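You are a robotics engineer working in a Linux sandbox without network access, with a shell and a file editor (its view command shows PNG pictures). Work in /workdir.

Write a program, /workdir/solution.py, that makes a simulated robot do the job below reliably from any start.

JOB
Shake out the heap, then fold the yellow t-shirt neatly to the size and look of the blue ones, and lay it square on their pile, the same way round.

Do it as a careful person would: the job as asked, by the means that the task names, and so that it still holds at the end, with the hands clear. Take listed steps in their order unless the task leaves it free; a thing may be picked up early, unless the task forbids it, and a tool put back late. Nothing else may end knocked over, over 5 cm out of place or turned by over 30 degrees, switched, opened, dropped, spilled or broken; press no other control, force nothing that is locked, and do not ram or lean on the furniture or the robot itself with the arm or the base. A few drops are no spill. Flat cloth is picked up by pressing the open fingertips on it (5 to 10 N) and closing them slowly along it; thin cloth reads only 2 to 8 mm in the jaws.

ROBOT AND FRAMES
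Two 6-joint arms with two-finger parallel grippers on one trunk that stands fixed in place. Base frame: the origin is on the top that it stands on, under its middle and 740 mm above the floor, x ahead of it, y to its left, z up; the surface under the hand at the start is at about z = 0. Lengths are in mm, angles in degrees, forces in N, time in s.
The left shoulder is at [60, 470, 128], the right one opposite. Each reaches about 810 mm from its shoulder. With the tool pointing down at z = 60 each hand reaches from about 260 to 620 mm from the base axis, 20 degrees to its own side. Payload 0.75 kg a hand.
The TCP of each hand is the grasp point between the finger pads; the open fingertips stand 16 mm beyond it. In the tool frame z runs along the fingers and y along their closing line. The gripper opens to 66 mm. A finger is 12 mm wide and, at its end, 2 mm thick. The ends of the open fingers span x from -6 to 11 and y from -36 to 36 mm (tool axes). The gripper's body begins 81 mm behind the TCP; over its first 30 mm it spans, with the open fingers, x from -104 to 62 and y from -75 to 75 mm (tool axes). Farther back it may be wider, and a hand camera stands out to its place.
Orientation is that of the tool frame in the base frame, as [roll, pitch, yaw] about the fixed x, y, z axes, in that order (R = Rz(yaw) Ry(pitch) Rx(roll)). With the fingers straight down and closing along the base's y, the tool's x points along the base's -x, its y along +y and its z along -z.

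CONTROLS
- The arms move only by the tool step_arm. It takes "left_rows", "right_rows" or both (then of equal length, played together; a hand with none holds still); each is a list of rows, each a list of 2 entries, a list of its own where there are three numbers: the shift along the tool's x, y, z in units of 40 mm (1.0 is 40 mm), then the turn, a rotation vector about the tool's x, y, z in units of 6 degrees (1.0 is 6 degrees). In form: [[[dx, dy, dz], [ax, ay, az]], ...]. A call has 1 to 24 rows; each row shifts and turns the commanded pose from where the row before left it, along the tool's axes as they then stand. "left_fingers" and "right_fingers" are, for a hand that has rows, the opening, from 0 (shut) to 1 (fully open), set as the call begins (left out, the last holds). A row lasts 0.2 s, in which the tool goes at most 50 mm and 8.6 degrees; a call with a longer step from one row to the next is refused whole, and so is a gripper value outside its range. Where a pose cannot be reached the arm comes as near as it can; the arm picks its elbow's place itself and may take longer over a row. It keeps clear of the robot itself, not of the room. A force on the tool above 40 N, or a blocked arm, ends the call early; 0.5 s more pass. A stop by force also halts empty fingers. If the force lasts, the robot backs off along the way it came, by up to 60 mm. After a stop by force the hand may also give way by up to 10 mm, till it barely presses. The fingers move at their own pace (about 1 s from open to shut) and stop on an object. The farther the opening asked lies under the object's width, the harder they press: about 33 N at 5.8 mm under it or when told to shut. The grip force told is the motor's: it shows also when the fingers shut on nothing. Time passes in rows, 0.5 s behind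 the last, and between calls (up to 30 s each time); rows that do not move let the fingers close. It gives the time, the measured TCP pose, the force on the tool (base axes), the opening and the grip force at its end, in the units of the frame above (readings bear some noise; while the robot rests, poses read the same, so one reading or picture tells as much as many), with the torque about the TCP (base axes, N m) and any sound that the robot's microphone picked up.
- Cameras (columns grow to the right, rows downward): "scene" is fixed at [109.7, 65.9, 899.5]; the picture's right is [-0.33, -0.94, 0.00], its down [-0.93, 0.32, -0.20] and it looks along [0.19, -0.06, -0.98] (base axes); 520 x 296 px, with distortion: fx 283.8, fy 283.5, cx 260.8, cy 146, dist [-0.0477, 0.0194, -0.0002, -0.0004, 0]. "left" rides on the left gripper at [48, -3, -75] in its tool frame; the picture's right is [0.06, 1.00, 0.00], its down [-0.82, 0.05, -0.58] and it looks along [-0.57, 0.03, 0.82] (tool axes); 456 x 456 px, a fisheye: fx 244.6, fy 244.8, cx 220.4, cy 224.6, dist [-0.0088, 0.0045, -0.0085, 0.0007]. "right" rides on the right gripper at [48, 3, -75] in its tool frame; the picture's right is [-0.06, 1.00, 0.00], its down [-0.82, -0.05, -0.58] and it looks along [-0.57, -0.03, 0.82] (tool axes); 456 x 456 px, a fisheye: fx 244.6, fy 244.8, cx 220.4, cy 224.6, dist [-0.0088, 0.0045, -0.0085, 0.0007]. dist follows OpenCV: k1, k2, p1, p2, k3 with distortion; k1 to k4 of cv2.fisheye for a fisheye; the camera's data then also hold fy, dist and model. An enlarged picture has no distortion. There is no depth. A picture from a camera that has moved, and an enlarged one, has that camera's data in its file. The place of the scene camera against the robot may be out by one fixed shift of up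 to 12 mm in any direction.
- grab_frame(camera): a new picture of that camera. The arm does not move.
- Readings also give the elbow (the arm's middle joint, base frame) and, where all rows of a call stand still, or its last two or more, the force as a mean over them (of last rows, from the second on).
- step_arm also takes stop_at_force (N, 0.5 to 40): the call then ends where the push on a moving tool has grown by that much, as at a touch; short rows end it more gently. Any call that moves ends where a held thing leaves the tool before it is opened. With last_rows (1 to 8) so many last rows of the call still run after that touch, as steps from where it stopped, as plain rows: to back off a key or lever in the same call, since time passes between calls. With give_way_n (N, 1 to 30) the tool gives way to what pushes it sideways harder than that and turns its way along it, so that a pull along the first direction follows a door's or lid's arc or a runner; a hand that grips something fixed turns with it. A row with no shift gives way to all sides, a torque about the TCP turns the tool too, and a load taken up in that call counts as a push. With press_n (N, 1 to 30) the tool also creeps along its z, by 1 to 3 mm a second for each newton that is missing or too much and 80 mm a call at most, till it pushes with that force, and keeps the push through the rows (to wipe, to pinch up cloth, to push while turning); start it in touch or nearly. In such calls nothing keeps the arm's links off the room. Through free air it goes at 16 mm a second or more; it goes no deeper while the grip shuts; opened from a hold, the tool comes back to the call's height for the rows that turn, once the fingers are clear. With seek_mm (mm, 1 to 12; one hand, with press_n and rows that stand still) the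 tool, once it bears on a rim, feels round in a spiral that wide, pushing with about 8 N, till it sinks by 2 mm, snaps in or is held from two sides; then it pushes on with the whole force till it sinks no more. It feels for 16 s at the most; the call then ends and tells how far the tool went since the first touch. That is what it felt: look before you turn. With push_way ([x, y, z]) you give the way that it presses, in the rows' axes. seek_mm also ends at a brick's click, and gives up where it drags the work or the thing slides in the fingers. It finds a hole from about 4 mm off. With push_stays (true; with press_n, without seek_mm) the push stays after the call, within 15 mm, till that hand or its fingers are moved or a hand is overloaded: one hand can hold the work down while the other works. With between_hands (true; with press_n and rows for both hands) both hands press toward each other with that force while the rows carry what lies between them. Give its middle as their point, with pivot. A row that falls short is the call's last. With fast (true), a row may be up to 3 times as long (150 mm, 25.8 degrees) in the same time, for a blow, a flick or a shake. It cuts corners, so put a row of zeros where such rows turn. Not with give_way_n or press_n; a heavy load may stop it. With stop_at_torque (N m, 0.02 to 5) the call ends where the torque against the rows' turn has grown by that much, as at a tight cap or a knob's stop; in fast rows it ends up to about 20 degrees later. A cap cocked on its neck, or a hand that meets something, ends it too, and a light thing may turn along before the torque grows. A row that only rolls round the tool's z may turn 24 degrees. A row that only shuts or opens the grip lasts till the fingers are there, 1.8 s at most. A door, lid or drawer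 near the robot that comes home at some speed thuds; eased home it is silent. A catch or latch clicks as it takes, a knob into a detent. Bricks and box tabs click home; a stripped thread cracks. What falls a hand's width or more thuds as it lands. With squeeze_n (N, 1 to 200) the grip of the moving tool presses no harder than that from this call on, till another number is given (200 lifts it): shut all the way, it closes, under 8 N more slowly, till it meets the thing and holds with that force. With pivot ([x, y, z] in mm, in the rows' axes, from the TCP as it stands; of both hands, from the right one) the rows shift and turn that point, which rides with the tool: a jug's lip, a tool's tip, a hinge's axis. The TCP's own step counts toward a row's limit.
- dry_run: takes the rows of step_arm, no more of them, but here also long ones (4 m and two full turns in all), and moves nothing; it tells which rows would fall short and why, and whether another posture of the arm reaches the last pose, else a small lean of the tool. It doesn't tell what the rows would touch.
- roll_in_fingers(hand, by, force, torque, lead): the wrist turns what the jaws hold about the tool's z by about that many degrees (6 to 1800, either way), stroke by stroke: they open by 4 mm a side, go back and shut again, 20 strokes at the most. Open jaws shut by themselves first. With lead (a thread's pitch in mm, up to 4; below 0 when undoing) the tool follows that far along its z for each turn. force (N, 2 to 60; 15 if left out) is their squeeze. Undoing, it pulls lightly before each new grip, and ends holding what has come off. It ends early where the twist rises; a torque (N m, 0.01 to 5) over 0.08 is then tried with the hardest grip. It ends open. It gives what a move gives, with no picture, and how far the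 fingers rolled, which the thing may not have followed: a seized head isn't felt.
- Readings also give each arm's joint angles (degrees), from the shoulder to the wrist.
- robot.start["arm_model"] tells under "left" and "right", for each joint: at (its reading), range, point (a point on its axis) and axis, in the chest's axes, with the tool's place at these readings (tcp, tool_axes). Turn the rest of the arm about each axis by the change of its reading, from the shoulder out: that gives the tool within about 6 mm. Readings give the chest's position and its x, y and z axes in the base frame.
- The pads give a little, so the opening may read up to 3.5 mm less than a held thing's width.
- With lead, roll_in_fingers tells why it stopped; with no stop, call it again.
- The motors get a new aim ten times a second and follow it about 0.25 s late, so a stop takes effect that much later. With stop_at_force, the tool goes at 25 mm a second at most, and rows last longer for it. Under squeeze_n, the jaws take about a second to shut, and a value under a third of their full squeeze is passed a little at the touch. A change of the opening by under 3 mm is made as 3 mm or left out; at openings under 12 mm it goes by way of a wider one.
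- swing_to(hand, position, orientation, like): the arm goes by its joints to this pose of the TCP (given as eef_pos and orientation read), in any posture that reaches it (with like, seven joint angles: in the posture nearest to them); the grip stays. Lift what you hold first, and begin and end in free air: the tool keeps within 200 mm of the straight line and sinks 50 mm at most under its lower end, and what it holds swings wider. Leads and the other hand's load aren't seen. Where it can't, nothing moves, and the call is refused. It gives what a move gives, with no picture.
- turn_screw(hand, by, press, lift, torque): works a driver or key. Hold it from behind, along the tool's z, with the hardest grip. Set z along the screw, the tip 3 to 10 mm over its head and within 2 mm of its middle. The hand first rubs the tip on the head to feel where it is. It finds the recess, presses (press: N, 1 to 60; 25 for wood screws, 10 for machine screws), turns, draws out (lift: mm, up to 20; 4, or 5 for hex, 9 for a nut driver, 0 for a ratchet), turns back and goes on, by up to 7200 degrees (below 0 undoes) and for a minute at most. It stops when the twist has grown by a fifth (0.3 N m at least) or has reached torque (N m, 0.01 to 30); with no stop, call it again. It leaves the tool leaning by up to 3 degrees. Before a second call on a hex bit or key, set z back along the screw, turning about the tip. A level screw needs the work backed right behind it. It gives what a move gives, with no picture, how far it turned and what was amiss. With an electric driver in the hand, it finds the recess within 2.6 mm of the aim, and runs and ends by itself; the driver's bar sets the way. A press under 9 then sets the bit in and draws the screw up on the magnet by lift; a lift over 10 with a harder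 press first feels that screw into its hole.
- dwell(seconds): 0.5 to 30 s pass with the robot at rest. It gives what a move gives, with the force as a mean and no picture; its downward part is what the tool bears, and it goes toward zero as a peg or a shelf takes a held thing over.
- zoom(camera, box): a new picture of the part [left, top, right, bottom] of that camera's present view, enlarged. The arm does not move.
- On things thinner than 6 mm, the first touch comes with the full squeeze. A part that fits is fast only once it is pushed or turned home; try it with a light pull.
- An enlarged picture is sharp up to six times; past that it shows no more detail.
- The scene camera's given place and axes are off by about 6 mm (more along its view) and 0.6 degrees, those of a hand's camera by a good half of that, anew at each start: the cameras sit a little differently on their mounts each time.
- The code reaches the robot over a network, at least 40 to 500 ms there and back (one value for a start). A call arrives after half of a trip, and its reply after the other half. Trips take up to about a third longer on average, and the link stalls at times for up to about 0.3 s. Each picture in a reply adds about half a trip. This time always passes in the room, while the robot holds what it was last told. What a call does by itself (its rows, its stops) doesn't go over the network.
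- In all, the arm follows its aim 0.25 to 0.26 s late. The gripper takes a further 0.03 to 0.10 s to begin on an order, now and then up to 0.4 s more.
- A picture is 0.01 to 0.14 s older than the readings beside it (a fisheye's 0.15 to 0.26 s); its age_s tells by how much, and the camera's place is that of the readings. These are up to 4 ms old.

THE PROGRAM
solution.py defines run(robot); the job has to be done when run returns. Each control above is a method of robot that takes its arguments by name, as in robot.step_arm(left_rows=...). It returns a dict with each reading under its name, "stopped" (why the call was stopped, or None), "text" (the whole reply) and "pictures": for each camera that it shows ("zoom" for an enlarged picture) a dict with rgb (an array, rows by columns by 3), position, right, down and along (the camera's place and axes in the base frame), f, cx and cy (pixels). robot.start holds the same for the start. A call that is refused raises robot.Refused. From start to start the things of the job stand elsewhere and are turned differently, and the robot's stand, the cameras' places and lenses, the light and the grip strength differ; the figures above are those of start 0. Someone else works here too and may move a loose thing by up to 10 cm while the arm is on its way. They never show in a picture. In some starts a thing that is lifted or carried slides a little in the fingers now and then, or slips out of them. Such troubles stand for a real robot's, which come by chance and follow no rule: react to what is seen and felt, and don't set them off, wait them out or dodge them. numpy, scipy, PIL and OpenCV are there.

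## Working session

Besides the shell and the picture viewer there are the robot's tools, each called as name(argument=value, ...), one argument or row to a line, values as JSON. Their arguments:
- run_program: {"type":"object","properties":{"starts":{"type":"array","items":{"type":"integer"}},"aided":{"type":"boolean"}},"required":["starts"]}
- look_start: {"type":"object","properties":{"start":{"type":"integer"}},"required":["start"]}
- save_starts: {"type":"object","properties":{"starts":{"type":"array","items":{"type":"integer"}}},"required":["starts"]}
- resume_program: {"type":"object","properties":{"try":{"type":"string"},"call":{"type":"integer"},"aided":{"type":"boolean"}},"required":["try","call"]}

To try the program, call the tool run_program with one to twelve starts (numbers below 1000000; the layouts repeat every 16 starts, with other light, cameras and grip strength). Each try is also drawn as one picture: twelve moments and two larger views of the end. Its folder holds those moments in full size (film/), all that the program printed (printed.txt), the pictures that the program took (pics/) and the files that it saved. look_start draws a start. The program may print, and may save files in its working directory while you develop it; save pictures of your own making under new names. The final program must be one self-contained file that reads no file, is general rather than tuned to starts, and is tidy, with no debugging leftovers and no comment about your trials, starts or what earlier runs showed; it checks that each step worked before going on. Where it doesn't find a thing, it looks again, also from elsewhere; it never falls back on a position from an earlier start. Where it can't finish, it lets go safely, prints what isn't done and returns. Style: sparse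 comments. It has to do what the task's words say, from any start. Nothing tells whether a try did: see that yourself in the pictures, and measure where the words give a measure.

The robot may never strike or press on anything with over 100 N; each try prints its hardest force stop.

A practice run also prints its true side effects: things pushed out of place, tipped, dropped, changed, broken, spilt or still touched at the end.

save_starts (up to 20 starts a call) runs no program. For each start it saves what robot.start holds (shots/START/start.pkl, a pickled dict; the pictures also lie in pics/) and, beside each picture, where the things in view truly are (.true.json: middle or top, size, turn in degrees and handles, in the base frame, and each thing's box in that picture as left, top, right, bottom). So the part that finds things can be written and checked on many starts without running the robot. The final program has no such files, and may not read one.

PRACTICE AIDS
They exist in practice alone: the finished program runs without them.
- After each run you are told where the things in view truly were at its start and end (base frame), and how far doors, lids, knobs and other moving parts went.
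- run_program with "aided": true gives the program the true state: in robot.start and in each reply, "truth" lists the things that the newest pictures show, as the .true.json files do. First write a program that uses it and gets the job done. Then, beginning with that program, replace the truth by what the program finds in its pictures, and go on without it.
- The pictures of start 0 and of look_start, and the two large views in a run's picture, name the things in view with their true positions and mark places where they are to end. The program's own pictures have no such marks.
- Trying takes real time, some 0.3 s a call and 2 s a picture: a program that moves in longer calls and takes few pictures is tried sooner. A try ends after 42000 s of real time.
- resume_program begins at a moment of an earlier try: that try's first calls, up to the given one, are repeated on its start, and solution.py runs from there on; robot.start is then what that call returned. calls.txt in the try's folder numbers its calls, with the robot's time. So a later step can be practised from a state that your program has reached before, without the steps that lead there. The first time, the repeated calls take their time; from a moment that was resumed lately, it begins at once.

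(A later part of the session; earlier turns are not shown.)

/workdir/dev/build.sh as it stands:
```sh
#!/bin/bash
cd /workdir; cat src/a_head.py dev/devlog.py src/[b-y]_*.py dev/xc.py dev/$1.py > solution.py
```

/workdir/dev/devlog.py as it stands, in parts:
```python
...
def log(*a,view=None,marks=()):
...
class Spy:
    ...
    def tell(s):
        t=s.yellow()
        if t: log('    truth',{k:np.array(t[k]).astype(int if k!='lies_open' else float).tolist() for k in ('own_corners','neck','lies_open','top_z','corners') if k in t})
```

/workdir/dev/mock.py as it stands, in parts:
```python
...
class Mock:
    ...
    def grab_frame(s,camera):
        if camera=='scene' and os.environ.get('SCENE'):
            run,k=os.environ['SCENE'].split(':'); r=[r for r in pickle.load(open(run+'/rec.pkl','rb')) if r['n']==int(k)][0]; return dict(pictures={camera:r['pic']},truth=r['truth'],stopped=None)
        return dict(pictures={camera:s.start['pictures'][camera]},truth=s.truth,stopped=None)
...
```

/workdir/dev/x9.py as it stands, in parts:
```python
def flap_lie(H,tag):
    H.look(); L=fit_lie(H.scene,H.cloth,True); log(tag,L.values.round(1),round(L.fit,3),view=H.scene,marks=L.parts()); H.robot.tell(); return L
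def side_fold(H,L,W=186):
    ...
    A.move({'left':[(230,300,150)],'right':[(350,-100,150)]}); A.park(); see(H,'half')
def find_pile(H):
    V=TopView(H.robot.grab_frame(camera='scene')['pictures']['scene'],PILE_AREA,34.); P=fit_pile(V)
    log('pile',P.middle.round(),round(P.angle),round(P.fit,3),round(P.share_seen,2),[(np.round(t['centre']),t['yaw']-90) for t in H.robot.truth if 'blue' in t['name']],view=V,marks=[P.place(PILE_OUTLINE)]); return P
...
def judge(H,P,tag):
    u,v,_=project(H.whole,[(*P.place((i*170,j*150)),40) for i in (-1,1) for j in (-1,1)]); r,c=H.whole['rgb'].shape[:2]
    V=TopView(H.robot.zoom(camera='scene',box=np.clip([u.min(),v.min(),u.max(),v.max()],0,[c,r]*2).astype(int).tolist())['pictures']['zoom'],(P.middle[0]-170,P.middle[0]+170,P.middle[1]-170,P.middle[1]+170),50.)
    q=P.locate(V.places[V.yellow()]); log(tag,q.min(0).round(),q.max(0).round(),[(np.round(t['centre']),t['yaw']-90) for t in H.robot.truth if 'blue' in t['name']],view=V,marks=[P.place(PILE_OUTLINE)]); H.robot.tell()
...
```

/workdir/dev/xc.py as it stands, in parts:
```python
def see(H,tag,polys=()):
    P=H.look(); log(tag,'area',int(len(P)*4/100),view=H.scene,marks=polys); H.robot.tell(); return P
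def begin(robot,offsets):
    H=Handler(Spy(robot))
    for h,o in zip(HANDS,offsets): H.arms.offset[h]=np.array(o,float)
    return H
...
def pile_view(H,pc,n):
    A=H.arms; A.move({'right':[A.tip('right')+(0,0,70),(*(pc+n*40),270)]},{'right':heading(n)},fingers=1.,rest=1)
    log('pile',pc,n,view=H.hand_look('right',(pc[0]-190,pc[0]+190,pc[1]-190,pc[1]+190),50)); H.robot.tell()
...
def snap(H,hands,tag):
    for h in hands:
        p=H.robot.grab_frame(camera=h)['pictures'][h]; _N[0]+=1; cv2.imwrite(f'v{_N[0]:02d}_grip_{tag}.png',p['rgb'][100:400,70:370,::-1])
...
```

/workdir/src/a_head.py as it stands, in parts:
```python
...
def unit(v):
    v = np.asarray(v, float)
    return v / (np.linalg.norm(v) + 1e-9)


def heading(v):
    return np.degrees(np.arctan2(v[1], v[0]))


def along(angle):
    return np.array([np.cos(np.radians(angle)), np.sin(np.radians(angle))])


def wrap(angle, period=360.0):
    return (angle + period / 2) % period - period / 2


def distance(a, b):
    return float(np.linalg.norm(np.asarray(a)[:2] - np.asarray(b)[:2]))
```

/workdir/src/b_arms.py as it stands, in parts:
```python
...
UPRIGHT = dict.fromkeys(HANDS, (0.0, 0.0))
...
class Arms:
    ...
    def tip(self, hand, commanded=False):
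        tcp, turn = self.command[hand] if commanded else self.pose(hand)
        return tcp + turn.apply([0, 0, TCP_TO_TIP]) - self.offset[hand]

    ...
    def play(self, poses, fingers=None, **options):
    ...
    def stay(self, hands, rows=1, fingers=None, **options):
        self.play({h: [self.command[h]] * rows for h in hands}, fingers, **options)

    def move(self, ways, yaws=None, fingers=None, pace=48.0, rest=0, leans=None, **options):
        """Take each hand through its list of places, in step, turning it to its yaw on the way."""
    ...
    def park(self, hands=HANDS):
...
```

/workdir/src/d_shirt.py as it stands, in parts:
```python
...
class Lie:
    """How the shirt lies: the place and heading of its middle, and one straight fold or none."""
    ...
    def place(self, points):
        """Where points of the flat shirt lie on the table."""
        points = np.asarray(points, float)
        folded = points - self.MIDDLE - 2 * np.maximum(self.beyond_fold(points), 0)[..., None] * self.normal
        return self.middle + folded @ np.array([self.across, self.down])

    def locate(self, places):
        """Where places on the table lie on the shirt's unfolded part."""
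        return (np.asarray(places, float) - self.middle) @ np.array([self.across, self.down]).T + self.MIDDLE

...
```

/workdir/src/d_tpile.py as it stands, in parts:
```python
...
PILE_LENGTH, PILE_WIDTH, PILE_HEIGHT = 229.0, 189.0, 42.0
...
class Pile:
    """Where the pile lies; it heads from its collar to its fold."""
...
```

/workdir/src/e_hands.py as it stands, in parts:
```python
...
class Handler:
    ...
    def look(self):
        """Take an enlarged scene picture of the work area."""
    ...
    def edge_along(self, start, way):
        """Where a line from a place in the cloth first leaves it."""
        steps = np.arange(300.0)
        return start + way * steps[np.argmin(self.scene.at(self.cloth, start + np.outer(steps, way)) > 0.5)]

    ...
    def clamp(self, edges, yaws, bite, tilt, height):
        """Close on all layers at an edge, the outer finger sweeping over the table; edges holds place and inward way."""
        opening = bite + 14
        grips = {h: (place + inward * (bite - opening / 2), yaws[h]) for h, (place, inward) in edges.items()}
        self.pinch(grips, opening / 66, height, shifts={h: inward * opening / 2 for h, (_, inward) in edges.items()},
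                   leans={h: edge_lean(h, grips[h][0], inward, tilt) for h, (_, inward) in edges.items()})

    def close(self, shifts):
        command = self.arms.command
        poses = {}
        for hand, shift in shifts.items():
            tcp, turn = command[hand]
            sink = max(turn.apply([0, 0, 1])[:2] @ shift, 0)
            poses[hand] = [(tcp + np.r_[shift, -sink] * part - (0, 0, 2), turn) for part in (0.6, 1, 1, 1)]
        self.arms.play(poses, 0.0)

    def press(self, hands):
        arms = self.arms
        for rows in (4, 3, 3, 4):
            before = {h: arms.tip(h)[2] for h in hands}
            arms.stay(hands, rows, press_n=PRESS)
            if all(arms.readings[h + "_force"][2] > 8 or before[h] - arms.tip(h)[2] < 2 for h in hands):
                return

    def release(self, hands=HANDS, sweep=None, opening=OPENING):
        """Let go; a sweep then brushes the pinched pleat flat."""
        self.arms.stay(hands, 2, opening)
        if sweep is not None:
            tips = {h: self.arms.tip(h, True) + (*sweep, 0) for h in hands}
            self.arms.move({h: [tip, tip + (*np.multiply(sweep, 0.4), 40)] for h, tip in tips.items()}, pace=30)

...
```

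View /workdir/tmp/m.png

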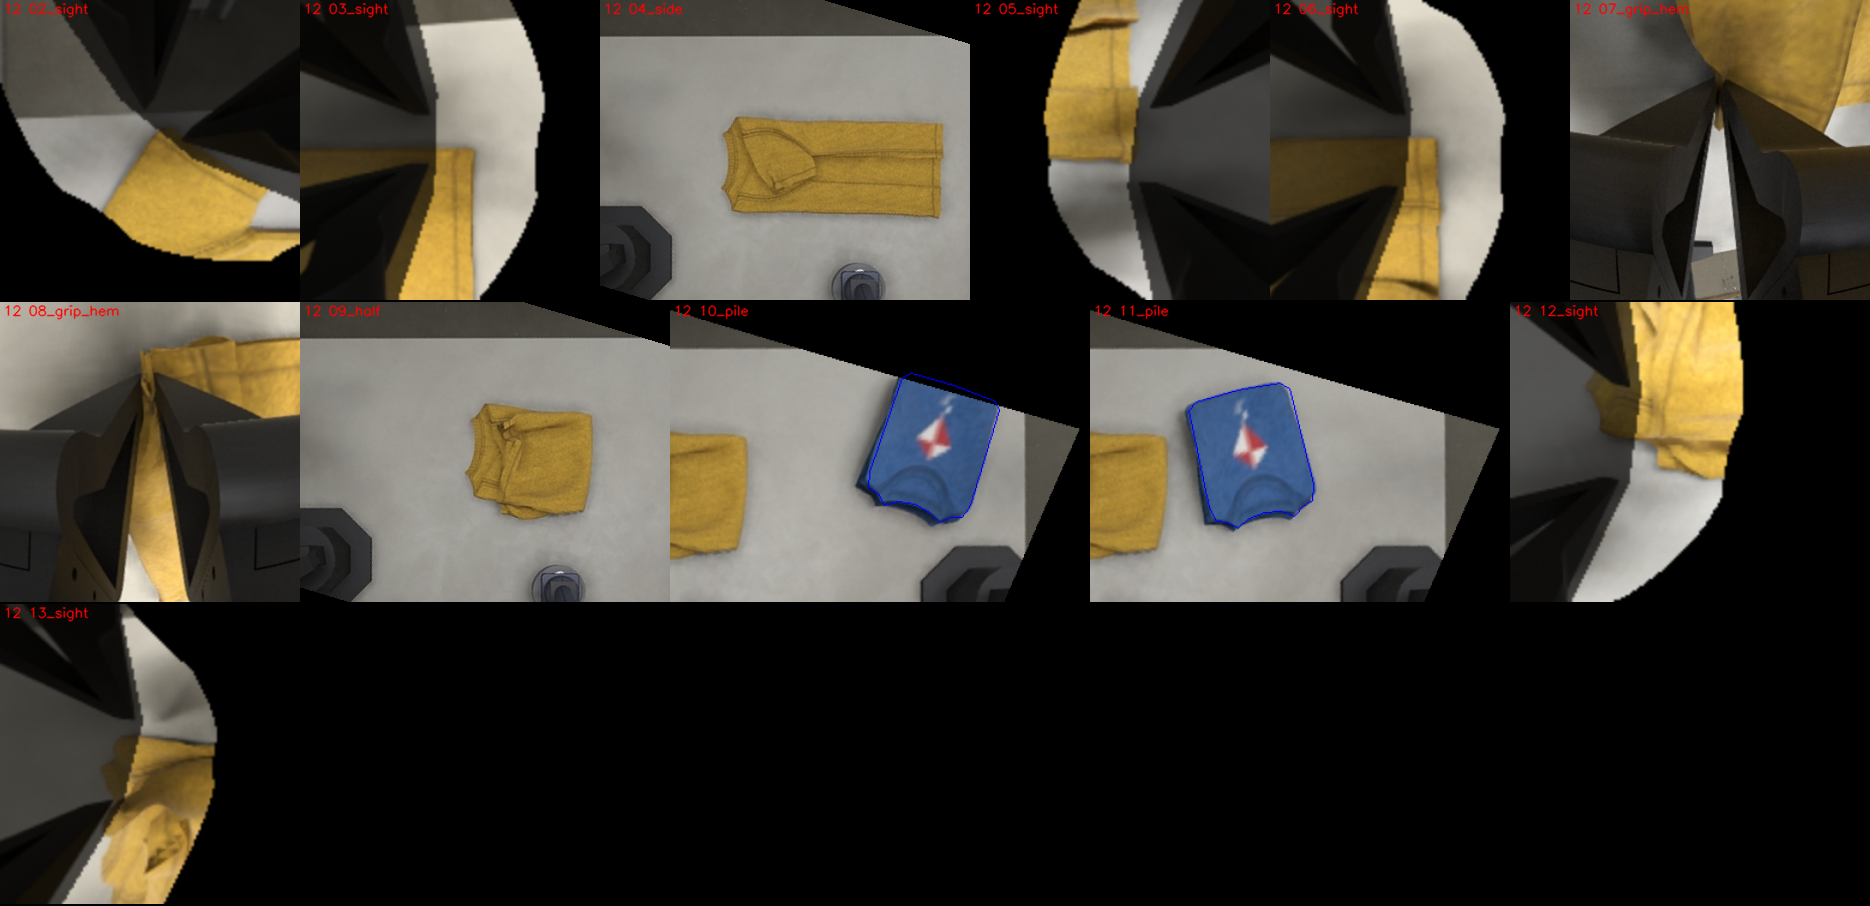

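View /workdir/runs/024_start12/film.png

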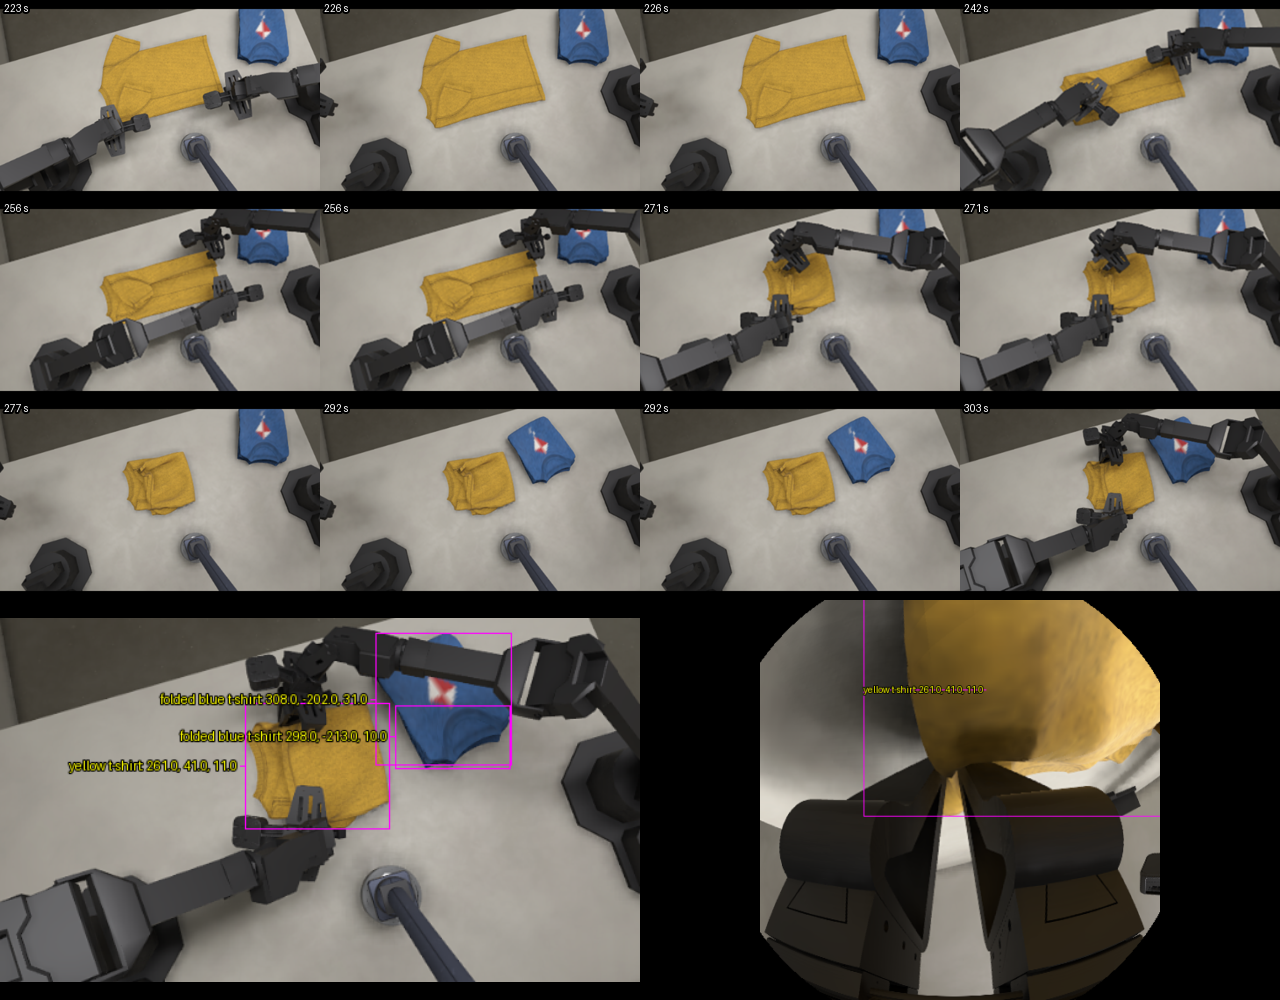

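```bash
cd /workdir; cat dev/x6.py dev/x7.py | cut -c1-260; for r in 18 19 20 21 22; do ls runs/0${r}_start12 | grep '^v' | grep -v sight | tr '\n' ' '; echo; done; python3 - <<'E'
import cv2,glob,numpy as np,re
rows=[]
for r in (18,19,20,21,22):
    fs=[f for f in sorted(glob.glob(f'/workdir/runs/0{r}_start12/v*.png')) if re.search('side|strip|half|pile|laid|end|one',f.split('/')[-1])][-6:]
    ims=[]
    for f in fs:
        im=cv2.imread(f)
        if im.shape[:2]==(340,440): im=im[30:290,70:395]
        im=cv2.resize(im,(int(im.shape[1]*250/im.shape[0]),250),interpolation=cv2.INTER_AREA); cv2.putText(im,f'{r} '+f.split('/')[-1][1:-4],(3,13),0,.45,(0,0,255),1,cv2.LINE_AA); ims.append(im)
    rows.append(np.hstack(ims))
W=max(r.shape[1] for r in rows); cv2.imwrite('/workdir/tmp/m.png',np.vstack([np.pad(r,((0,2),(0,W-r.shape[1]),(0,0))) for r in rows]))
E
```

```text
def side_fold(H,L,E=92):
    A=H.arms; sg=far_of(L); u=L.across*sg; v=L.down; a=heading(u); m=-.61*u+.79*v
    t=H.inside(L.place(SLEEVE_TIP*(sg,1)),0); S=edge_along(H,t-24*(.79*u+.61*v)+m*20,-m)+m*2; K=edge_along(H,L.place([sg*100,420]),u)-u*2
    sh={'left':m*14,'right':-u*14}
    H.pinch({'left':(S,heading(m)+90),'right':(K,a+90)},opening=.45,shifts=sh); snap(H,HANDS,'side')
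    def to(p):
        d=sg*L.locate(p)[0]; return p-u*(d-(2*E-d+4))
    H.turn_over({'left':to(S+sh['left']),'right':to(K+sh['right'])}); H.release(sweep=-u*25,opening=.35); A.park(); see(H,'side')
def hem_fold(H,L,F=224):
    A=H.arms; v=L.down; sg=far_of(L); u=L.across*sg; q=L.locate(H.scene.places[H.cloth]); top=q[:,1].min()
    lo,hi=np.percentile(sg*q[q[:,1]>370,0],[1,99]); log('strip',np.percentile(q[:,0],[1,99]),top,q[:,1].max(),lo,hi)
    mid=np.median(sg*q[q[:,1]<200,0]); G={}; sh={}
    for h,w,k in (('left',hi,1),('right',lo,-1)):
        p=edge_along(H,L.place([sg*(w-k*25),350]),v)-v*20; G[h]=edge_along(H,p,u*k)-u*k*10; sh[h]=-u*k*18
    a=heading(v); H.pinch({'left':(G['left'],a+8),'right':(G['right'],a+180-4)},opening=.58,leans={'left':v*24-u*8,'right':-v*20+u*8},shifts=sh,height=3); snap(H,HANDS,'hem')
    half=distance(G['left'],G['right'])/2-18
    H.turn_over({h:L.place([sg*(mid+k*half),2*(top+F)-L.locate(G[h])[1]+14]) for h,k in zip(HANDS,(1,-1))},arch=.8)
    H.release(opening=.4,sweep=-v*20); A.move({h:[A.tip(h)+(0,0,40)] for h in HANDS}); A.move({'left':[(330,380,150)],'right':[(190,20,150)]}); A.park(); see(H,'half')
def carry(H,L,pc,n):
    A=H.arms; v=L.down; q=L.locate(H.scene.places[H.cloth]); log('pack',np.percentile(q[:,0],[1,99]),q[:,1].min(),q[:,1].max())
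    G=edge_along(H,L.place([np.median(q[:,0]),150]),v)-v*18
    H.pinch({'right':(G,heading(v)+90)},opening=.85,height=6,leans={'right':-v*8},shifts={'right':-v*28}); snap(H,['right'],'fold')
    turn=wrap(heading(n)-heading(-v)); y=A.yaw['right']+turn
    A.move({'right':[(*(G-v*50),100),(*(G-v*90),190),(*(G-v*110),260)]},leans=UPRIGHT)
    A.move({'right':[(*(pc-n*125),275)]},{'right':y}); H.robot.grab_frame(camera='scene'); snap(H,['right'],'hang')
    A.move({'right':[(*(pc-n*110),232),(*(pc-n*50),205),(*(pc+n*10),150),(*(pc+n*50),95),(*(pc+n*74),58)]},pace=36); H.release(['right'],sweep=n*25,opening=.45)
    pile_view(H,pc,n)
def run(robot):
    H=begin(robot,[(0,3,3.9),(9,-5,2.6)]); A=H.arms
    P=see(H,'one'); L=Lie(np.percentile(P[:,0],2)+91,P[:,1].max()-220,-90)
    side_fold(H,L); hem_fold(H,L); carry(H,L,PC,PN)
def flap_lie(H,tag):
    H.look(); L=fit_lie(H.scene,H.cloth,True); log(tag,L.values.round(1),round(L.fit,3),view=H.scene,marks=L.parts()); H.robot.tell(); return L
def side_fold(H,L,W=186):
    A=H.arms; sg=far_of(L); u=L.across*sg; v=L.down; a=heading(u); m=-.61*u+.79*v
    near=[-sg*L.locate(edge_along(H,L.place([0,t]),-u))[0] for t in (70,400)]; E=np.clip(W-np.array(near),80,106); log('near',near,E)
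    p0,p1=(L.middle+u*e+v*(t-220) for e,t in zip(E,(70,400))); nn=along(heading(p1-p0)+90); nn=nn*np.sign(nn@u)
    t=H.inside(L.place(SLEEVE_TIP*(sg,1)),0); S=edge_along(H,t-24*(.79*u+.61*v)+m*20,-m)+m*2; K=edge_along(H,L.place([sg*100,420]),u)-u*2
    sh={'left':m*14,'right':-u*14}
    H.pinch({'left':(S,heading(m)+90),'right':(K,a+90)},opening=.45,shifts=sh)
    to=lambda p:p-nn*(2*((p-p0)@nn)-6)
    H.turn_over({'left':to(S+sh['left']),'right':to(K+sh['right'])},arch=.85); H.release(sweep=-u*25,opening=.35); A.park(); see(H,'side')
def hem_fold(H,L,T=128):
    A=H.arms; v=L.down; sg=far_of(L); u=L.across*sg; q=L.locate(H.scene.places[H.cloth]); top=q[:,1].min()
    lo,hi=np.percentile(sg*q[q[:,1]>370,0],[1,99]); log('strip',[np.percentile(q[abs(q[:,1]-t)<20,0],[1,99]).round() for t in (60,220,400)],top,q[:,1].max())
    mid=np.median(sg*q[q[:,1]<200,0]); G={}; sh={}
    for h,w,k in (('left',hi,1),('right',lo,-1)):
        p=edge_along(H,L.place([sg*(w-k*25),350]),v)-v*20; G[h]=edge_along(H,p,u*k)-u*k*10; sh[h]=-u*k*18
    a=heading(v); H.pinch({'left':(G['left'],a+8),'right':(G['right'],a+180-4)},opening=.58,leans={'left':v*24-u*8,'right':-v*20+u*8},shifts=sh,height=3)
    half=distance(G['left'],G['right'])/2-18
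    H.turn_over({h:L.place([sg*(mid+k*half),top+T]) for h,k in zip(HANDS,(1,-1))},arch=1.05); H.look(); log('held',view=H.scene)
    H.release(opening=.4,sweep=-v*20); A.move({h:[A.tip(h)+(0,0,40)] for h in HANDS}); A.move({'left':[(330,380,150)],'right':[(190,20,150)]}); A.park(); see(H,'half')
def carry(H,L,pc,n,g=80):
    A=H.arms; v=L.down; u=L.across*far_of(L); q=L.locate(H.scene.places[H.cloth]); log('pack',np.percentile(q[:,0],[1,99]),q[:,1].min(),q[:,1].max())
    end=q[:,1].max(); side=np.percentile(far_of(L)*q[abs(q[:,1]-end+35)<15,0],[1,99]); w=(side[1]-side[0])/2-20
    G={h:edge_along(H,L.place([far_of(L)*(side.mean()+k*w),end-60]),v)-v*12 for h,k in zip(HANDS,(-1,1))}
    a=heading(u); H.pinch({h:(G[h],a) for h in HANDS},opening=.8,height=10,leans={'left':u*26-v*4,'right':-u*8-v*12},shifts={h:-v*26 for h in HANDS}); snap(H,HANDS,'fold')
    c=(G['left']+G['right'])/2-v*26; w-=3
    def both(stations): return {h:[(*(p+along(t+90)*k*w),z) for p,t,z in stations] for h,k in zip(HANDS,(1,-1))}
    def leans(t): return {'left':along(t-90)*30,'right':along(t+90)*6}
    t0,t1=heading(-v),heading(n); t1=t0+wrap(t1-t0); final=pc+n*g; d1=along(t1-42)
    s1=next(s for s in range(0,300,5) if distance(final-d1*s+along(t1+90)*w+A.offset['left'][:2],SHOULDER['left'])<775); E2=final-d1*s1; d0=along(t1-22); S=E2-d0*250
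    log('plan',s1,E2,S)
    A.move(both([(c-v*25,t0,80),(c-v*70,t0,170),(c-v*90,t0,245)]),leans=leans(t0),pace=40); H.robot.grab_frame(camera='scene')
    c=c-v*90; A.move(both([(c+(S-c)*k+(70*np.sin(np.pi*k),0),t0+(t1-t0)*k,250) for k in np.linspace(0,1,8)[1:]]),{h:t1-90 for h in HANDS},leans=leans(t1),pace=36,rest=2)
    H.look(); log('hang',view=H.scene); snap(H,HANDS,'hang')
    A.move(both([(E2-d0*s,t1,z) for s,z in ((215,205),(150,150),(70,98),(0,66))]),pace=30)
    if s1:
        H.release(['left'],opening=.45); A.move({'left':[A.tip('left',True)+(-10,45,35),(300,50,200)]},leans=UPRIGHT); H.look(); log('handover',view=H.scene)
        A.move({'right':[(*(final-along(t1+90)*w),62)]},pace=24); H.release(['right'],sweep=n*25,opening=.45)
    else:
        H.release(sweep=n*25,opening=.45); A.move({'left':[A.tip('left',True)+(-10,45,35),(300,50,200)]},leans=UPRIGHT)
    A.lean['right']=np.zeros(2); pile_view(H,pc,n); A.park(); H.robot.grab_frame(camera='scene')
def run(robot):
    H=begin(robot,[(0,3,3.9),(9,-5,2.6)]); A=H.arms
    L=flap_lie(H,'one'); side_fold(H,L); L=Lie(*L.values[:3]); hem_fold(H,L); carry(H,L,PC,PN)
v01_flat.png v05_tested.png v08_front.png v11_one.png v12_one.png v15_side.png v18_half.png v20_pile.png 
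v01_flat.png v04_front.png v07_one.png v10_strip.png v13_half.png v15_pile.png 
v01_one.png v04_grip_side.png v05_grip_side.png v06_side.png v09_grip_hem.png v10_grip_hem.png v11_half.png v13_grip_fold.png v14_grip_hang.png v15_pile.png 
v01_one.png v04_side.png v07_held.png v08_half.png v11_grip_fold.png v12_grip_fold.png v13_hang.png v14_grip_hang.png v15_grip_hang.png v16_handover.png v17_pile.png 
v01_one.png v04_side.png v07_held.png v08_half.png v09_pile.png v10_pile.png v13_grip_fold.png v14_grip_fold.png v15_grip_hang.png v16_grip_hang.png 
```

View /workdir/tmp/m.png

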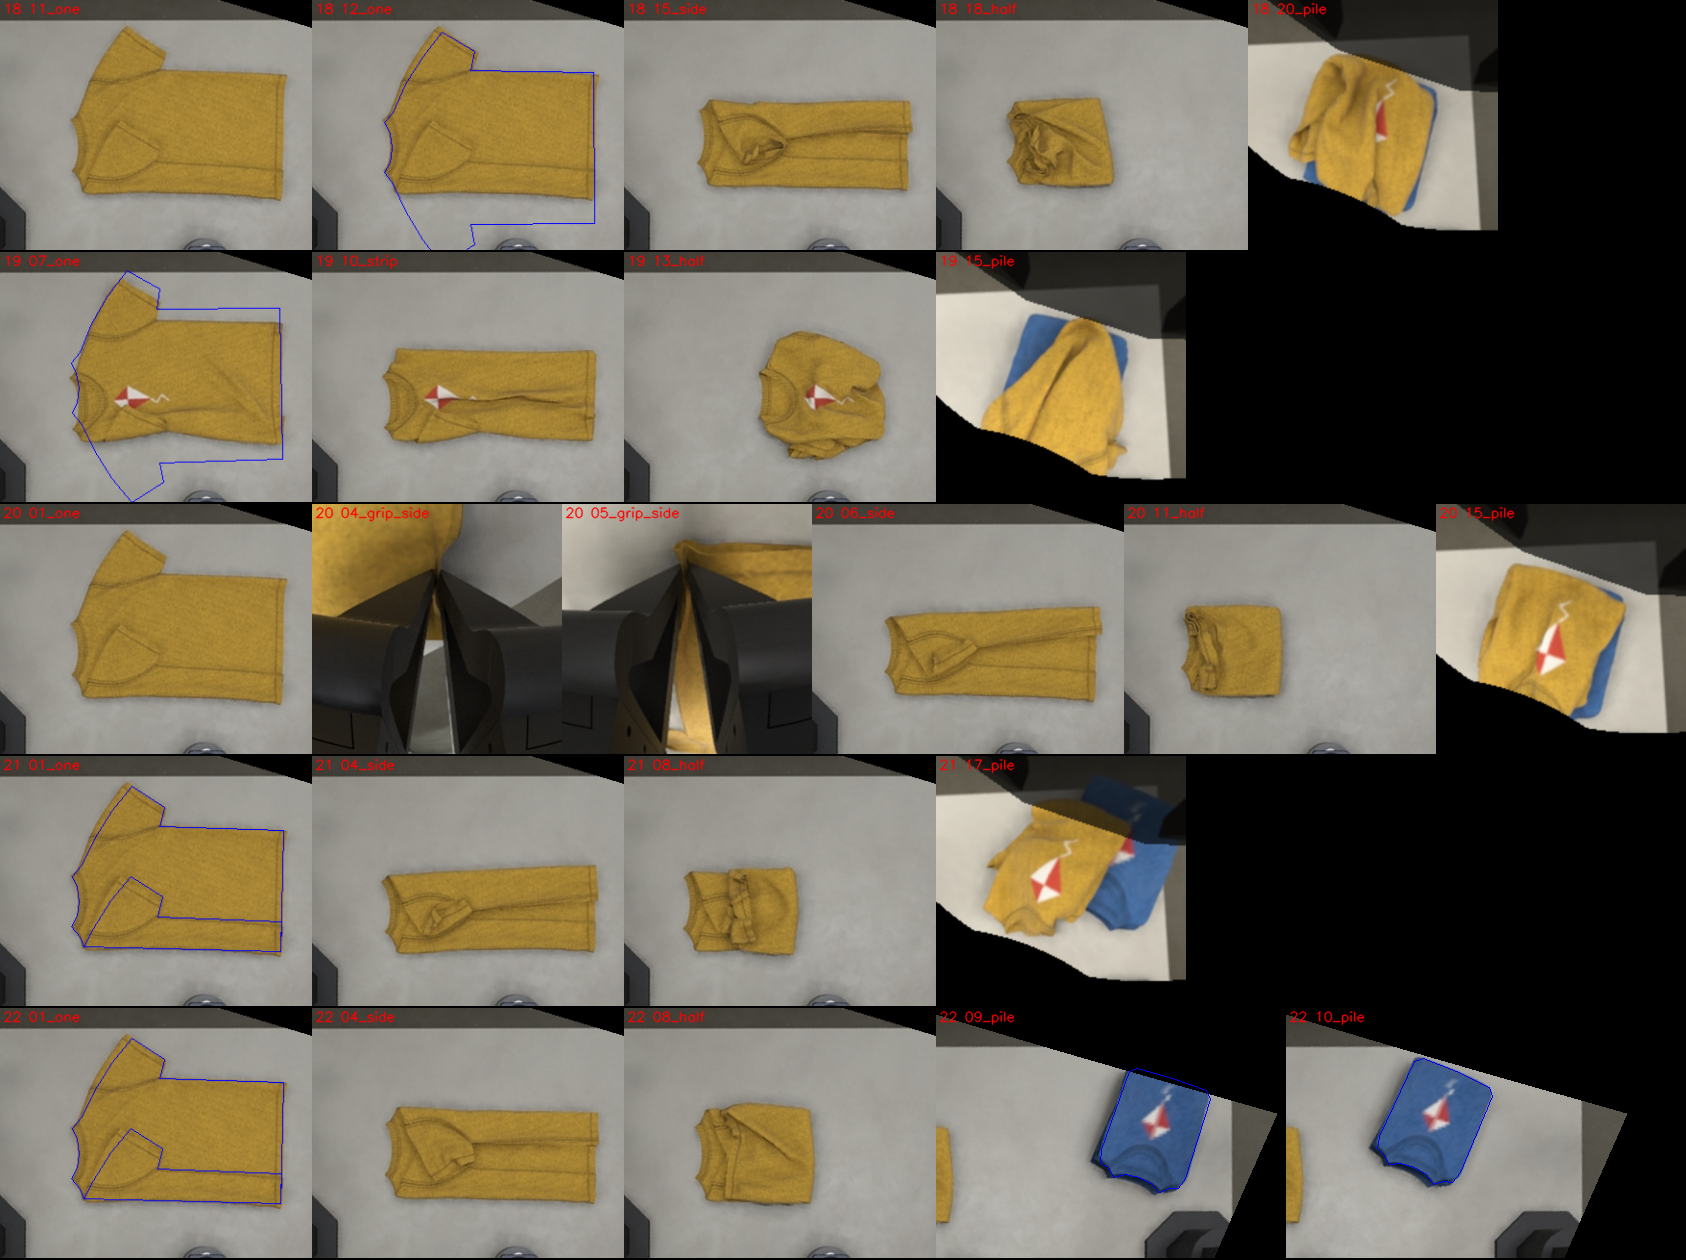

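```bash
cd /workdir; python3 - <<'E'
s=open('src/e_hands.py').read()
a=s.index('    def close(self'); b=s.index('    def press(self')
s=s[:a]+'''    def close(self, shifts):
        command = self.arms.command
        self.arms.play({h: [(command[h][0] + np.r_[np.multiply(shift, part), -2], command[h][1])
                            for part in (0.5, 0.9, 1, 1)] for h, shift in shifts.items()}, 0.0)

'''+s[b:]
open('src/e_hands.py','w').write(s)
x=open('dev/x9.py').read()
def part(name):
    i=x.index('def '+name); j=x.index('\ndef ',i); return x[i:j+1]
t=part('flap_lie')+part('side_fold').replace('W=186','W=np.array([190,152])').replace('80,106','45,106')+part('find_pile')+part('judge')+'''
def hem_fold(H,L,b=30):
    A=H.arms; h='right'; v=L.down; q=L.locate(H.scene.places[H.cloth]); top,end=q[:,1].min(),q[:,1].max()
    mid=lambda t:L.place([np.mean(np.percentile(q[abs(q[:,1]-t)<20,0],[1,99])),t]); log('strip',[np.percentile(q[abs(q[:,1]-t)<20,0],[1,99]).round() for t in (60,220,400)],top,end)
    v=unit(mid(400)-mid(80)); G=edge_along(H,mid(400),v); N=edge_along(H,mid(80),-v); n=distance(G,N); log('length',n)
    H.clamp({h:(G,-v)},{h:heading(v)-90+360*(heading(v)<0)},b,12,3); snap(H,[h],'hem')
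    D=N[1]-45; p=A.tip(h)[:2]; w=np.array([0,-1.]); a=.8*75; z=170; s=np.sqrt(z*z+2*a*z); back=s-a*np.arcsinh(s/a)
    A.move({h:[(*(p+w*(D-back)*k),zz) for k,zz in ((.2,60),(.5,120),(1,z))]},pace=30); see(H,'dragged')
    P=H.scene.places[H.cloth]; P=P[abs(P[:,0]-p[0])<130]; y=P[:,1].max(); m=np.mean(np.percentile(P[abs(P[:,1]-y+70)<15,0],[1,99])); N=edge_along(H,np.array([m,y-70]),-w); log('neck',N)
    T=N+w*(b-4); c=A.tip(h)[:2]
    A.move({h:[(*(c+(T-c)*k),zz) for k,zz in ((.3,175),(.55,150),(.8,95),(.95,48),(1,22))]},leans=UPRIGHT,pace=30)
    H.release([h],sweep=-w*28,opening=.4); A.park(); see(H,'half'); return N,w
def carry(H,N,v,P,b=34):
    A=H.arms; h='right'; Y=H.scene.places[H.cloth]; u=along(heading(v)+90); q=np.c_[(Y-N)@u,(Y-N)@v]; Lp=np.ptp(q[:,1])
    m=np.mean(np.percentile(q[abs(q[:,1]-70)<30,0],[1,99])); G=edge_along(H,N+u*m+v*70,-v); hang=distance(G,edge_along(H,G+v*70,v))-b; log('pack',np.percentile(q[:,0],[1,99]),Lp,hang,G)
    H.clamp({h:(G,v)},{h:180.},b,14,8); snap(H,[h],'open')
    c=A.tip(h)[:2]; y=A.yaw[h]+wrap(P.angle-heading(-v)); high=PILE_HEIGHT+hang+28; last=-Lp/2+16+b-4
    A.move({h:[(*(c+v*hang*k),z) for k,z in ((.08,60),(.35,hang*.72),(.7,hang*1.03),(.95,high))]},leans=UPRIGHT,pace=36); snap(H,[h],'up'); H.look(); log('up',view=H.scene)
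    A.move({h:[(*P.place((last+hang+6,0)),high)]},{h:y},pace=36,rest=3); snap(H,[h],'hang'); H.robot.grab_frame(camera='scene'); H.robot.tell()
    A.move({h:[(*P.place((last+hang*k,0)),PILE_HEIGHT+14+hang*z) for k,z in ((1.02,.93),(.8,.8),(.5,.63),(.2,.36),(.04,.14),(0,.03))]},leans={h:P.ahead*10},pace=26); snap(H,[h],'down'); H.robot.grab_frame(camera='scene'); H.robot.tell()
    A.stay([h],2,.45); t=A.tip(h,True); A.move({h:[t+(*-P.ahead*32,4),t+(*-P.ahead*40,60),t+(0,0,150)]},pace=30,leans=UPRIGHT)
    A.move({h:[(300,-100,220)]})
def run(robot):
    H=begin(robot,[(0,3,3.9),(9,-5,2.6)]); A=H.arms
    L=flap_lie(H,'one'); side_fold(H,L); L=Lie(*L.values[:3]); N,v=hem_fold(H,L); P=find_pile(H); P=Pile(321,-370,P.angle)
    carry(H,N,v,P); judge(H,P,'laid'); pile_view(H,P.middle+P.ahead*10,P.ahead); A.park()
'''
open('dev/x10.py','w').write(t)
E
dev/build.sh x10; SCENE=/workdir/runs/021_start12:1 python3 dev/mock.py 12 22:12:1 22:12:4 24:12:9 24:12:9 ; cut -c1-200 tmp/mock_start12/log.txt | tail -42
```

```text
mock done 29 calls 67 s; cpu 1.0
  [12 t=16.4 +0] 14r  L[270 503 188] F[0 0 0] w23.099999999999998 g0.1 R[ 279 -505  227] F[0 0 0] w23.099999999999998 g0.0 
<v04> side area 787
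    truth {'own_corners': [[268, -170, 10], [198, -164, 14], [284, 168, 10], [194, 166, 20]], 'neck': [252, 257, 2], 'lies_open': 0.52, 'top_z': 25, 'corners': [[338, 244, 4], [155, 249, 5], [137, -16
strip [array([-95.,  89.]), array([-92.,  88.]), array([-93.,  90.])] 5.836317366197534 444.62774918454306
length 424.0006047059742
  [14 t=21.1 +0] 20r  R[ 217 -172   54] F[0 0 0] w44.0 g0.0 
<v05> sight right [ 228. -164.] [0. 0.] 1.0 [ 9.  -5.   1.3]
  [16 t=22.2 +0] 2r  R[ 237 -172   27] F[0 0 0] w44.0 g0.0 
  [17 t=23.7 +0] 4r P R[ 237 -172   16] F[ 0  0 11] w44.0 g0.0 
  [18 t=25.2 +0] 4r  R[ 238 -150   14] F[0 0 0] w3.5 g0.0 
  [20 t=27.3 +0] 7r  R[ 238 -256  187] F[0 0 0] w3.5 g0.0 
<v07> dragged area 471
    truth {'own_corners': [[315, 116, 12], [158, 105, 2], [309, 71, 7], [220, 76, 11]], 'neck': [286, 164, 2], 'lies_open': 0.32, 'top_z': 44, 'corners': [[370, 143, 5], [189, 165, 5], [155, -52, 7], 
neck [253. 164.]
  [22 t=31.0 +0] 15r  R[261 129  39] F[0 0 0] w3.5 g0.0 
  [23 t=32.1 +0] 2r  R[261 129  39] F[0 0 0] w26.400000000000002 g0.0 
  [24 t=33.4 +0] 3r  R[260 165  77] F[0 0 0] w26.400000000000002 g0.0 
  [25 t=38.1 +0] 20r  R[ 279 -505  227] F[0 0 0] w26.400000000000002 g0.0 
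<v08> half area 471
    truth {'own_corners': [[315, 116, 12], [158, 105, 2], [309, 71, 7], [220, 76, 11]], 'neck': [286, 164, 2], 'lies_open': 0.32, 'top_z': 44, 'corners': [[370, 143, 5], [189, 165, 5], [155, -52, 7], 
<v09> pile [ 314. -380.] -18 0.964 0.96 [(array([ 323., -369.,   31.]), -18.0), (array([ 313., -370.,   10.]), -21.0)]
pack [-109.  101.] 250.0 205.0 [251. 165.]
  [28 t=43.0 +0] 21r  R[232 147  57] F[0 0 0] w48.0 g0.0 
<v10> sight right [251. 155.] [0. 0.] 1.0 [ 9.  -5.   1.3]
  [30 t=44.1 +0] 2r  R[251 147  25] F[0 0 0] w48.0 g0.0 
  [31 t=45.6 +0] 4r P R[251 147  16] F[ 0  0 11] w48.0 g0.0 
  [32 t=47.1 +0] 4r  R[251 123  14] F[0 0 0] w3.5 g0.0 
  [34 t=49.8 +0] 10r  R[260 -69 292] F[0 0 0] w3.5 g0.0 
<v13> up
  [37 t=53.9 +0] 17r  R[ 455 -416  292] F[0 0 0] w3.5 g0.0 
    truth {'own_corners': [[387, -171, 2], [188, -162, 14], [282, 175, 12], [482, 168, 3]], 'neck': [244, 260, 2], 'lies_open': 0.78, 'top_z': 20, 'corners': [[482, 168, 3], [147, 251, 4], [127, -159,
  [40 t=57.2 +0] 13r  R[ 252 -349   79] F[0 0 0] w3.5 g0.0 
    truth {'own_corners': [[387, -171, 2], [188, -162, 14], [282, 175, 12], [482, 168, 3]], 'neck': [244, 260, 2], 'lies_open': 0.78, 'top_z': 20, 'corners': [[482, 168, 3], [147, 251, 4], [127, -159,
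  [43 t=58.3 +0] 2r  R[ 252 -349   79] F[0 0 0] w29.7 g0.0 
  [44 t=60.4 +0] 7r  R[ 255 -350  229] F[0 0 0] w29.7 g0.0 
  [45 t=62.3 +0] 6r  R[ 309 -105  237] F[0 0 0] w29.7 g0.0 
<v16> laid [  1. -24.] [32. -4.] [(array([ 323., -369.,   31.]), -18.0), (array([ 313., -370.,   10.]), -21.0)]
    truth {'own_corners': [[315, 116, 12], [158, 105, 2], [309, 71, 7], [220, 76, 11]], 'neck': [286, 164, 2], 'lies_open': 0.32, 'top_z': 44, 'corners': [[370, 143, 5], [189, 165, 5], [155, -52, 7], 
  [47 t=65.4 +0] 12r  R[ 378 -391  287] F[0 0 0] w66.0 g0.0 
<v17> pile [ 330.50063558 -373.12056464] [ 0.95006356 -0.31205646]
    truth {'own_corners': [[220, 96, 1], [228, 24, 1], [126, -32, 1], [301, 72, 1]], 'neck': [202, -67, 5], 'lies_open': 0.21, 'top_z': 111, 'corners': [[324, 88, 4], [275, 118, 4], [107, -31, 8], [18
  [49 t=67.3 +0] 6r  R[ 279 -505  227] F[0 0 0] w66.0 g0.0 
```

resume_program(
  try="runs/018_start12",
  call=110,
  aided=true,
)

```text
start 12: the program crashed; ended at 259 s after 19 calls; force stops 1, the hardest at 46 N; side effects: small tee is still touched; picture: runs/025_start12/film.png
truly, at the start (base frame, mm): yellow t-shirt middle [224.0, 17.0, 32.0], its own corners (two of the hem, then the upper outer ends) [[220.0, 96.0, 1.0], [228.0, 24.0, 1.0], [126.0, -32.0, 1.0], [301.0, 72.0, 1.0]], the middle of its top edge [202.0, -67.0, 5.0], 21% lying open; folded blue t-shirt middle [323.0, -369.0, 31.0], turned 72.0 degrees; folded blue t-shirt middle [313.0, -370.0, 10.0], turned 69.0 degrees
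truly, at the end (base frame, mm): yellow t-shirt middle [232.0, 66.0, 7.0], its own corners (two of the hem, then the upper outer ends) [[187.0, -143.0, 15.0], [198.0, -162.0, 10.0], [286.0, 168.0, 9.0], [198.0, 199.0, 20.0]], the middle of its top edge [253.0, 257.0, 2.0], 48% lying open; folded blue t-shirt middle [323.0, -369.0, 31.0], turned 72.0 degrees; folded blue t-shirt middle [313.0, -370.0, 10.0], turned 69.0 degrees
Traceback (most recent call last):
  File "solution.py", line 702, in run
    L=flap_lie(H,'one'); side_fold(H,L); L=Lie(*L.values[:3]); N,v=hem_fold(H,L); P=find_pile(H); P=Pile(321,-370,P.angle)
                                                                   ~~~~~~~~^^^^^
  File "solution.py", line 683, in hem_fold
    H.clamp({h:(G,-v)},{h:heading(v)-90+360*(heading(v)<0)},b,12,3); snap(H,[h],'hem')
    ~~~~~~~^^^^^^^^^^^^^^^^^^^^^^^^^^^^^^^^^^^^^^^^^^^^^^^^^^^^^^^^
  File "solution.py", line 575, in clamp
    self.pinch(grips, opening / 66, height, shifts={h: inward * opening / 2 for h, (_, inward) in edges.items()},
    ~~~~~~~~~~^^^^^^^^^^^^^^^^^^^^^^^^^^^^^^^^^^^^^^^^^^^^^^^^^^^^^^^^^^^^^^^^^^^^^^^^^^^^^^^^^^^^^^^^^^^^^^^^^^^
  File "solution.py", line 566, in pinch
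    self.close(shifts or {h: (0.0, 0.0) for h in grips})
    ~~~~~~~~~~^^^^^^^^^^^^^^^^^^^^^^^^^^^^^^^^^^^^^^^^^^
  File "solution.py", line 580, in close
    self.arms.play({h: [(command[h][0] + np.r_[np.multiply(shift, part), -2], command[h][1])
    ~~~~~~~~~~~~~~^^^^^^^^^^^^^^^^^^^^^^^^^^^^^^^^^^^^^^^^^^^^^^^^^^^^^^^^^^^^^^^^^^^^^^^^^^
  File "solution.py", line 171, in play
    raise Setback(trouble)
<run_path>.Setback: stopped in row 3 (right hand): the force on the tool passed its limit at 46 N (the readings are from after the stop); the commanded pose is now the measured one
```

```bash
cd /workdir; cut -c1-260 runs/025_start12/log.txt | sed -n 12,80p; python3 dev/vs.py 25 all 'side|half|laid|end|pile|grip|sight' 300; grep -h -B2 'w[0-9]\.[0-9] g3' runs/02[0-4]_start12/log.txt | grep -A1 ' P ' | cut -c1-130
```

```text
  [11 t=243.0 +12] 2r  L[215 197  35] F[ 1 -1  1] w22.8 g0.1 R[ 208 -139   30] F[0 1 3] w23.1 g0.1 
  [12 t=244.5 +10] 3r  L[191 228  67] F[ 2 -2 -3] w22.8 g0.1 R[ 174 -144   60] F[ 1  0 -3] w23.1 g0.0 
  [13 t=248.3 +2] 14r  L[267 501 186] F[-4 -1 -3] w22.8 g0.1 R[ 275 -507  218] F[-3  2 -4] w23.1 g0.0 
<v04> side area 711
    truth {'own_corners': [[184, -143, 16], [197, -164, 10], [286, 168, 9], [198, 199, 20]], 'neck': [253, 257, 2], 'lies_open': 0.48, 'top_z': 28, 'corners': [[343, 242, 10], [156, 248, 5], [134, -160, 4], [282, -168, 10]]}
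strip [array([-99.,  88.]), array([-77.,  87.]), array([-55.,  92.])] 5.793949751704133 442.3739923016285
length 424.7848943521702
  [15 t=253.6 +3] 19r  R[ 193 -175   52] F[0 0 3] w44.1 g0.0 
<v05> sight right [ 206. -163.] [-2. -6.] 0.992 [ 7.  -7.   2.6]
  [17 t=255.5 +2] 2r  R[ 211 -170   23] F[-2 -2  2] w44.1 g0.0 
  [18 t=257.2 +4] 4r P R[ 212 -170   20] F[-5 -8 15] w44.7 g2.1 
  [19 t=258.6 +6] 4r  R[ 213 -165   17] F[ 3  6 -1] w21.7 g0.0 stopped in row 3 (right hand): the force on the tool passed its limit at 46 N (the readings are from after the stop); the commanded pose is now the measured one
(302, 1270, 3)
  [7 t=234.4 +10] 4r P L[465 173  20] F[ 2 -1  4] w29.6 g0.1 R[ 386 -156   20] F[1 2 2] w30.0 g0.0 
  [8 t=236.0 +11] 3r P L[466 172  20] F[ 2 -1  6] w29.6 g0.1 R[ 388 -155   18] F[ 1  1 12] w30.2 g0.6 
  [9 t=237.8 +14] 4r  L[462 165  19] F[1 3 9] w1.9 g33.5 R[ 382 -155   18] F[ 6  4 10] w2.2 g33.0 
--
  [21 t=257.3 +11] 4r P L[ 319 -158   26] F[-6 10  8] w38.0 g0.3 R[ 152 -162   19] F[ 0 -1  4] w38.1 g0.0 
  [22 t=258.8 +9] 3r P L[ 319 -158   26] F[-5 10  8] w38.0 g0.0 R[ 152 -160   17] F[-1 -4 10] w38.2 g0.1 
  [23 t=260.4 +12] 4r  L[ 307 -162   27] F[  4 -10  10] w3.7 g32.6 R[ 169 -157   18] F[-4 -4 14] w3.6 g32.9 
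--
  [36 t=283.5 +18] 4r P R[250  96  38] F[0 0 0] w56.6 g0.0 
  [37 t=285.2 +19] 4r  R[251 123  38] F[-2 -8  1] w6.0 g7.9 
--
  [7 t=235.0 +21] 4r P L[470 170  20] F[ 3 -2  5] w29.6 g0.0 R[ 386 -157   20] F[0 1 3] w30.0 g0.1 
  [8 t=236.5 +22] 3r P L[471 169  20] F[ 4 -2 10] w29.6 g0.0 R[ 387 -156   19] F[-1  0  9] w30.1 g0.3 
  [9 t=238.2 +27] 4r  L[467 164  19] F[ 4 -1  5] w1.9 g32.8 R[ 381 -157   18] F[ 7  4 10] w2.1 g33.9 
--
  [19 t=256.6 +13] 4r P L[ 307 -156   26] F[-5 12  9] w37.8 g0.0 R[ 153 -161   18] F[-1 -3  8] w38.1 g0.3 
  [20 t=258.1 +11] 3r P L[ 307 -156   26] F[-6 13  7] w37.8 g0.1 R[ 153 -161   17] F[-3 -5 10] w38.2 g0.2 
  [21 t=259.8 +17] 4r  L[ 296 -158   27] F[ 4 -8  9] w3.9 g33.0 R[ 168 -158   18] F[-4 -3 11] w3.7 g32.7 
--
  [34 t=282.2 +32] 4r P L[140  77  22] F[-1  1  8] w53.1 g0.9 R[286  61  21] F[2 1 8] w53.4 g1.7 
  [35 t=283.9 +38] 4r  L[141  98  23] F[-1 -6 11] w5.4 g32.9 R[289  87  18] F[ -5 -12   3] w5.9 g33.4 
--
  [7 t=235.0 +14] 4r P L[470 170  20] F[ 2 -2  5] w29.6 g0.1 R[ 386 -158   20] F[1 1 2] w30.0 g0.0 
  [8 t=236.5 +25] 3r P L[471 169  19] F[ 3 -2  8] w29.6 g0.1 R[ 388 -158   18] F[ 0  0 11] w30.1 g0.4 
  [9 t=238.2 +35] 4r  L[467 162  19] F[1 2 8] w1.9 g32.2 R[ 382 -158   18] F[ 6  5 11] w2.0 g33.3 
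--
  [19 t=257.8 +31] 4r P L[ 324 -152   24] F[-6 11  7] w34.0 g0.2 R[ 149 -163   18] F[-2 -3  9] w34.1 g0.3 
  [20 t=259.4 +45] 4r  L[ 316 -153   23] F[ 5 -8  9] w2.3 g33.1 R[ 163 -161   18] F[-5 -4 10] w3.7 g32.9 
--
  [39 t=301.2 +38] 4r P L[146  41  22] F[-1  0  8] w53.4 g0.9 R[307  25  21] F[ 0 -1  8] w53.4 g1.6 
  [40 t=302.9 +40] 4r  L[149  64  23] F[-1 -4 13] w6.2 g19.6 R[309  50  20] F[-4 -9  4] w5.7 g33.2 
--
  [7 t=234.8 +15] 4r P L[470 170  19] F[ 4 -3  7] w29.6 g0.1 R[ 386 -158   20] F[1 1 2] w30.0 g0.0 
  [8 t=236.2 +16] 3r P L[471 170  19] F[ 5 -2  9] w29.6 g0.0 R[ 388 -156   19] F[-2  0 10] w30.1 g0.4 
  [9 t=237.9 +19] 4r  L[466 163  19] F[0 3 6] w1.9 g33.5 R[ 382 -158   18] F[ 6  4 10] w2.1 g33.0 
--
  [19 t=257.5 +29] 4r P L[ 317 -146   24] F[-5 10  7] w39.9 g0.1 R[ 154 -162   17] F[-2 -5 12] w40.1 g0.3 
  [20 t=259.2 +33] 4r  L[ 304 -149   24] F[ 3 -3  7] w3.0 g33.3 R[ 171 -158   18] F[-4 -4 12] w3.6 g33.0 
--
  [40 t=307.7 +40] 4r P L[146 216  22] F[-1  5 17] w49.7 g0.7 R[329 199  21] F[ -7 -11   7] w49.8 g0.9 
  [41 t=309.4 +67] 4r  L[167 211  22] F[-5  3 20] w6.8 g32.9 R[311 203  22] F[4 9 9] w4.0 g33.5 
--
  [7 t=234.8 +11] 4r P L[470 170  19] F[ 5 -3  7] w29.6 g0.1 R[ 386 -158   20] F[1 2 2] w30.0 g0.0 
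  [8 t=236.3 +13] 3r P L[471 170  19] F[ 5 -2  9] w29.6 g0.0 R[ 387 -156   19] F[-1  0  9] w30.1 g0.3 
  [9 t=237.9 +16] 4r  L[466 164  19] F[3 1 6] w1.8 g33.5 R[ 383 -158   18] F[ 6  4 10] w2.1 g33.0 
--
  [19 t=257.4 +11] 4r P L[ 142 -148   26] F[-1 -1  7] w47.6 g0.2 R[ 320 -159   21] F[-1 -2 12] w47.4 g0.1 
  [20 t=259.0 +16] 4r  L[ 164 -147   22] F[-3  9  8] w2.1 g32.7 R[ 307 -158   20] F[ 6  3 14] w4.0 g32.8 
--
  [42 t=301.3 +14] 4r P L[158 108  25] F[-3  3 14] w56.2 g0.4 R[354  89  23] F[ 2  4 10] w54.8 g0.1 
  [43 t=302.8 +15] 4r  L[156 107  21] F[ 0 -3  0] w8.0 g0.3 R[355  88  24] F[ -8 -10   1] w4.2 g32.9 stopped in row 3 (left hand):
```

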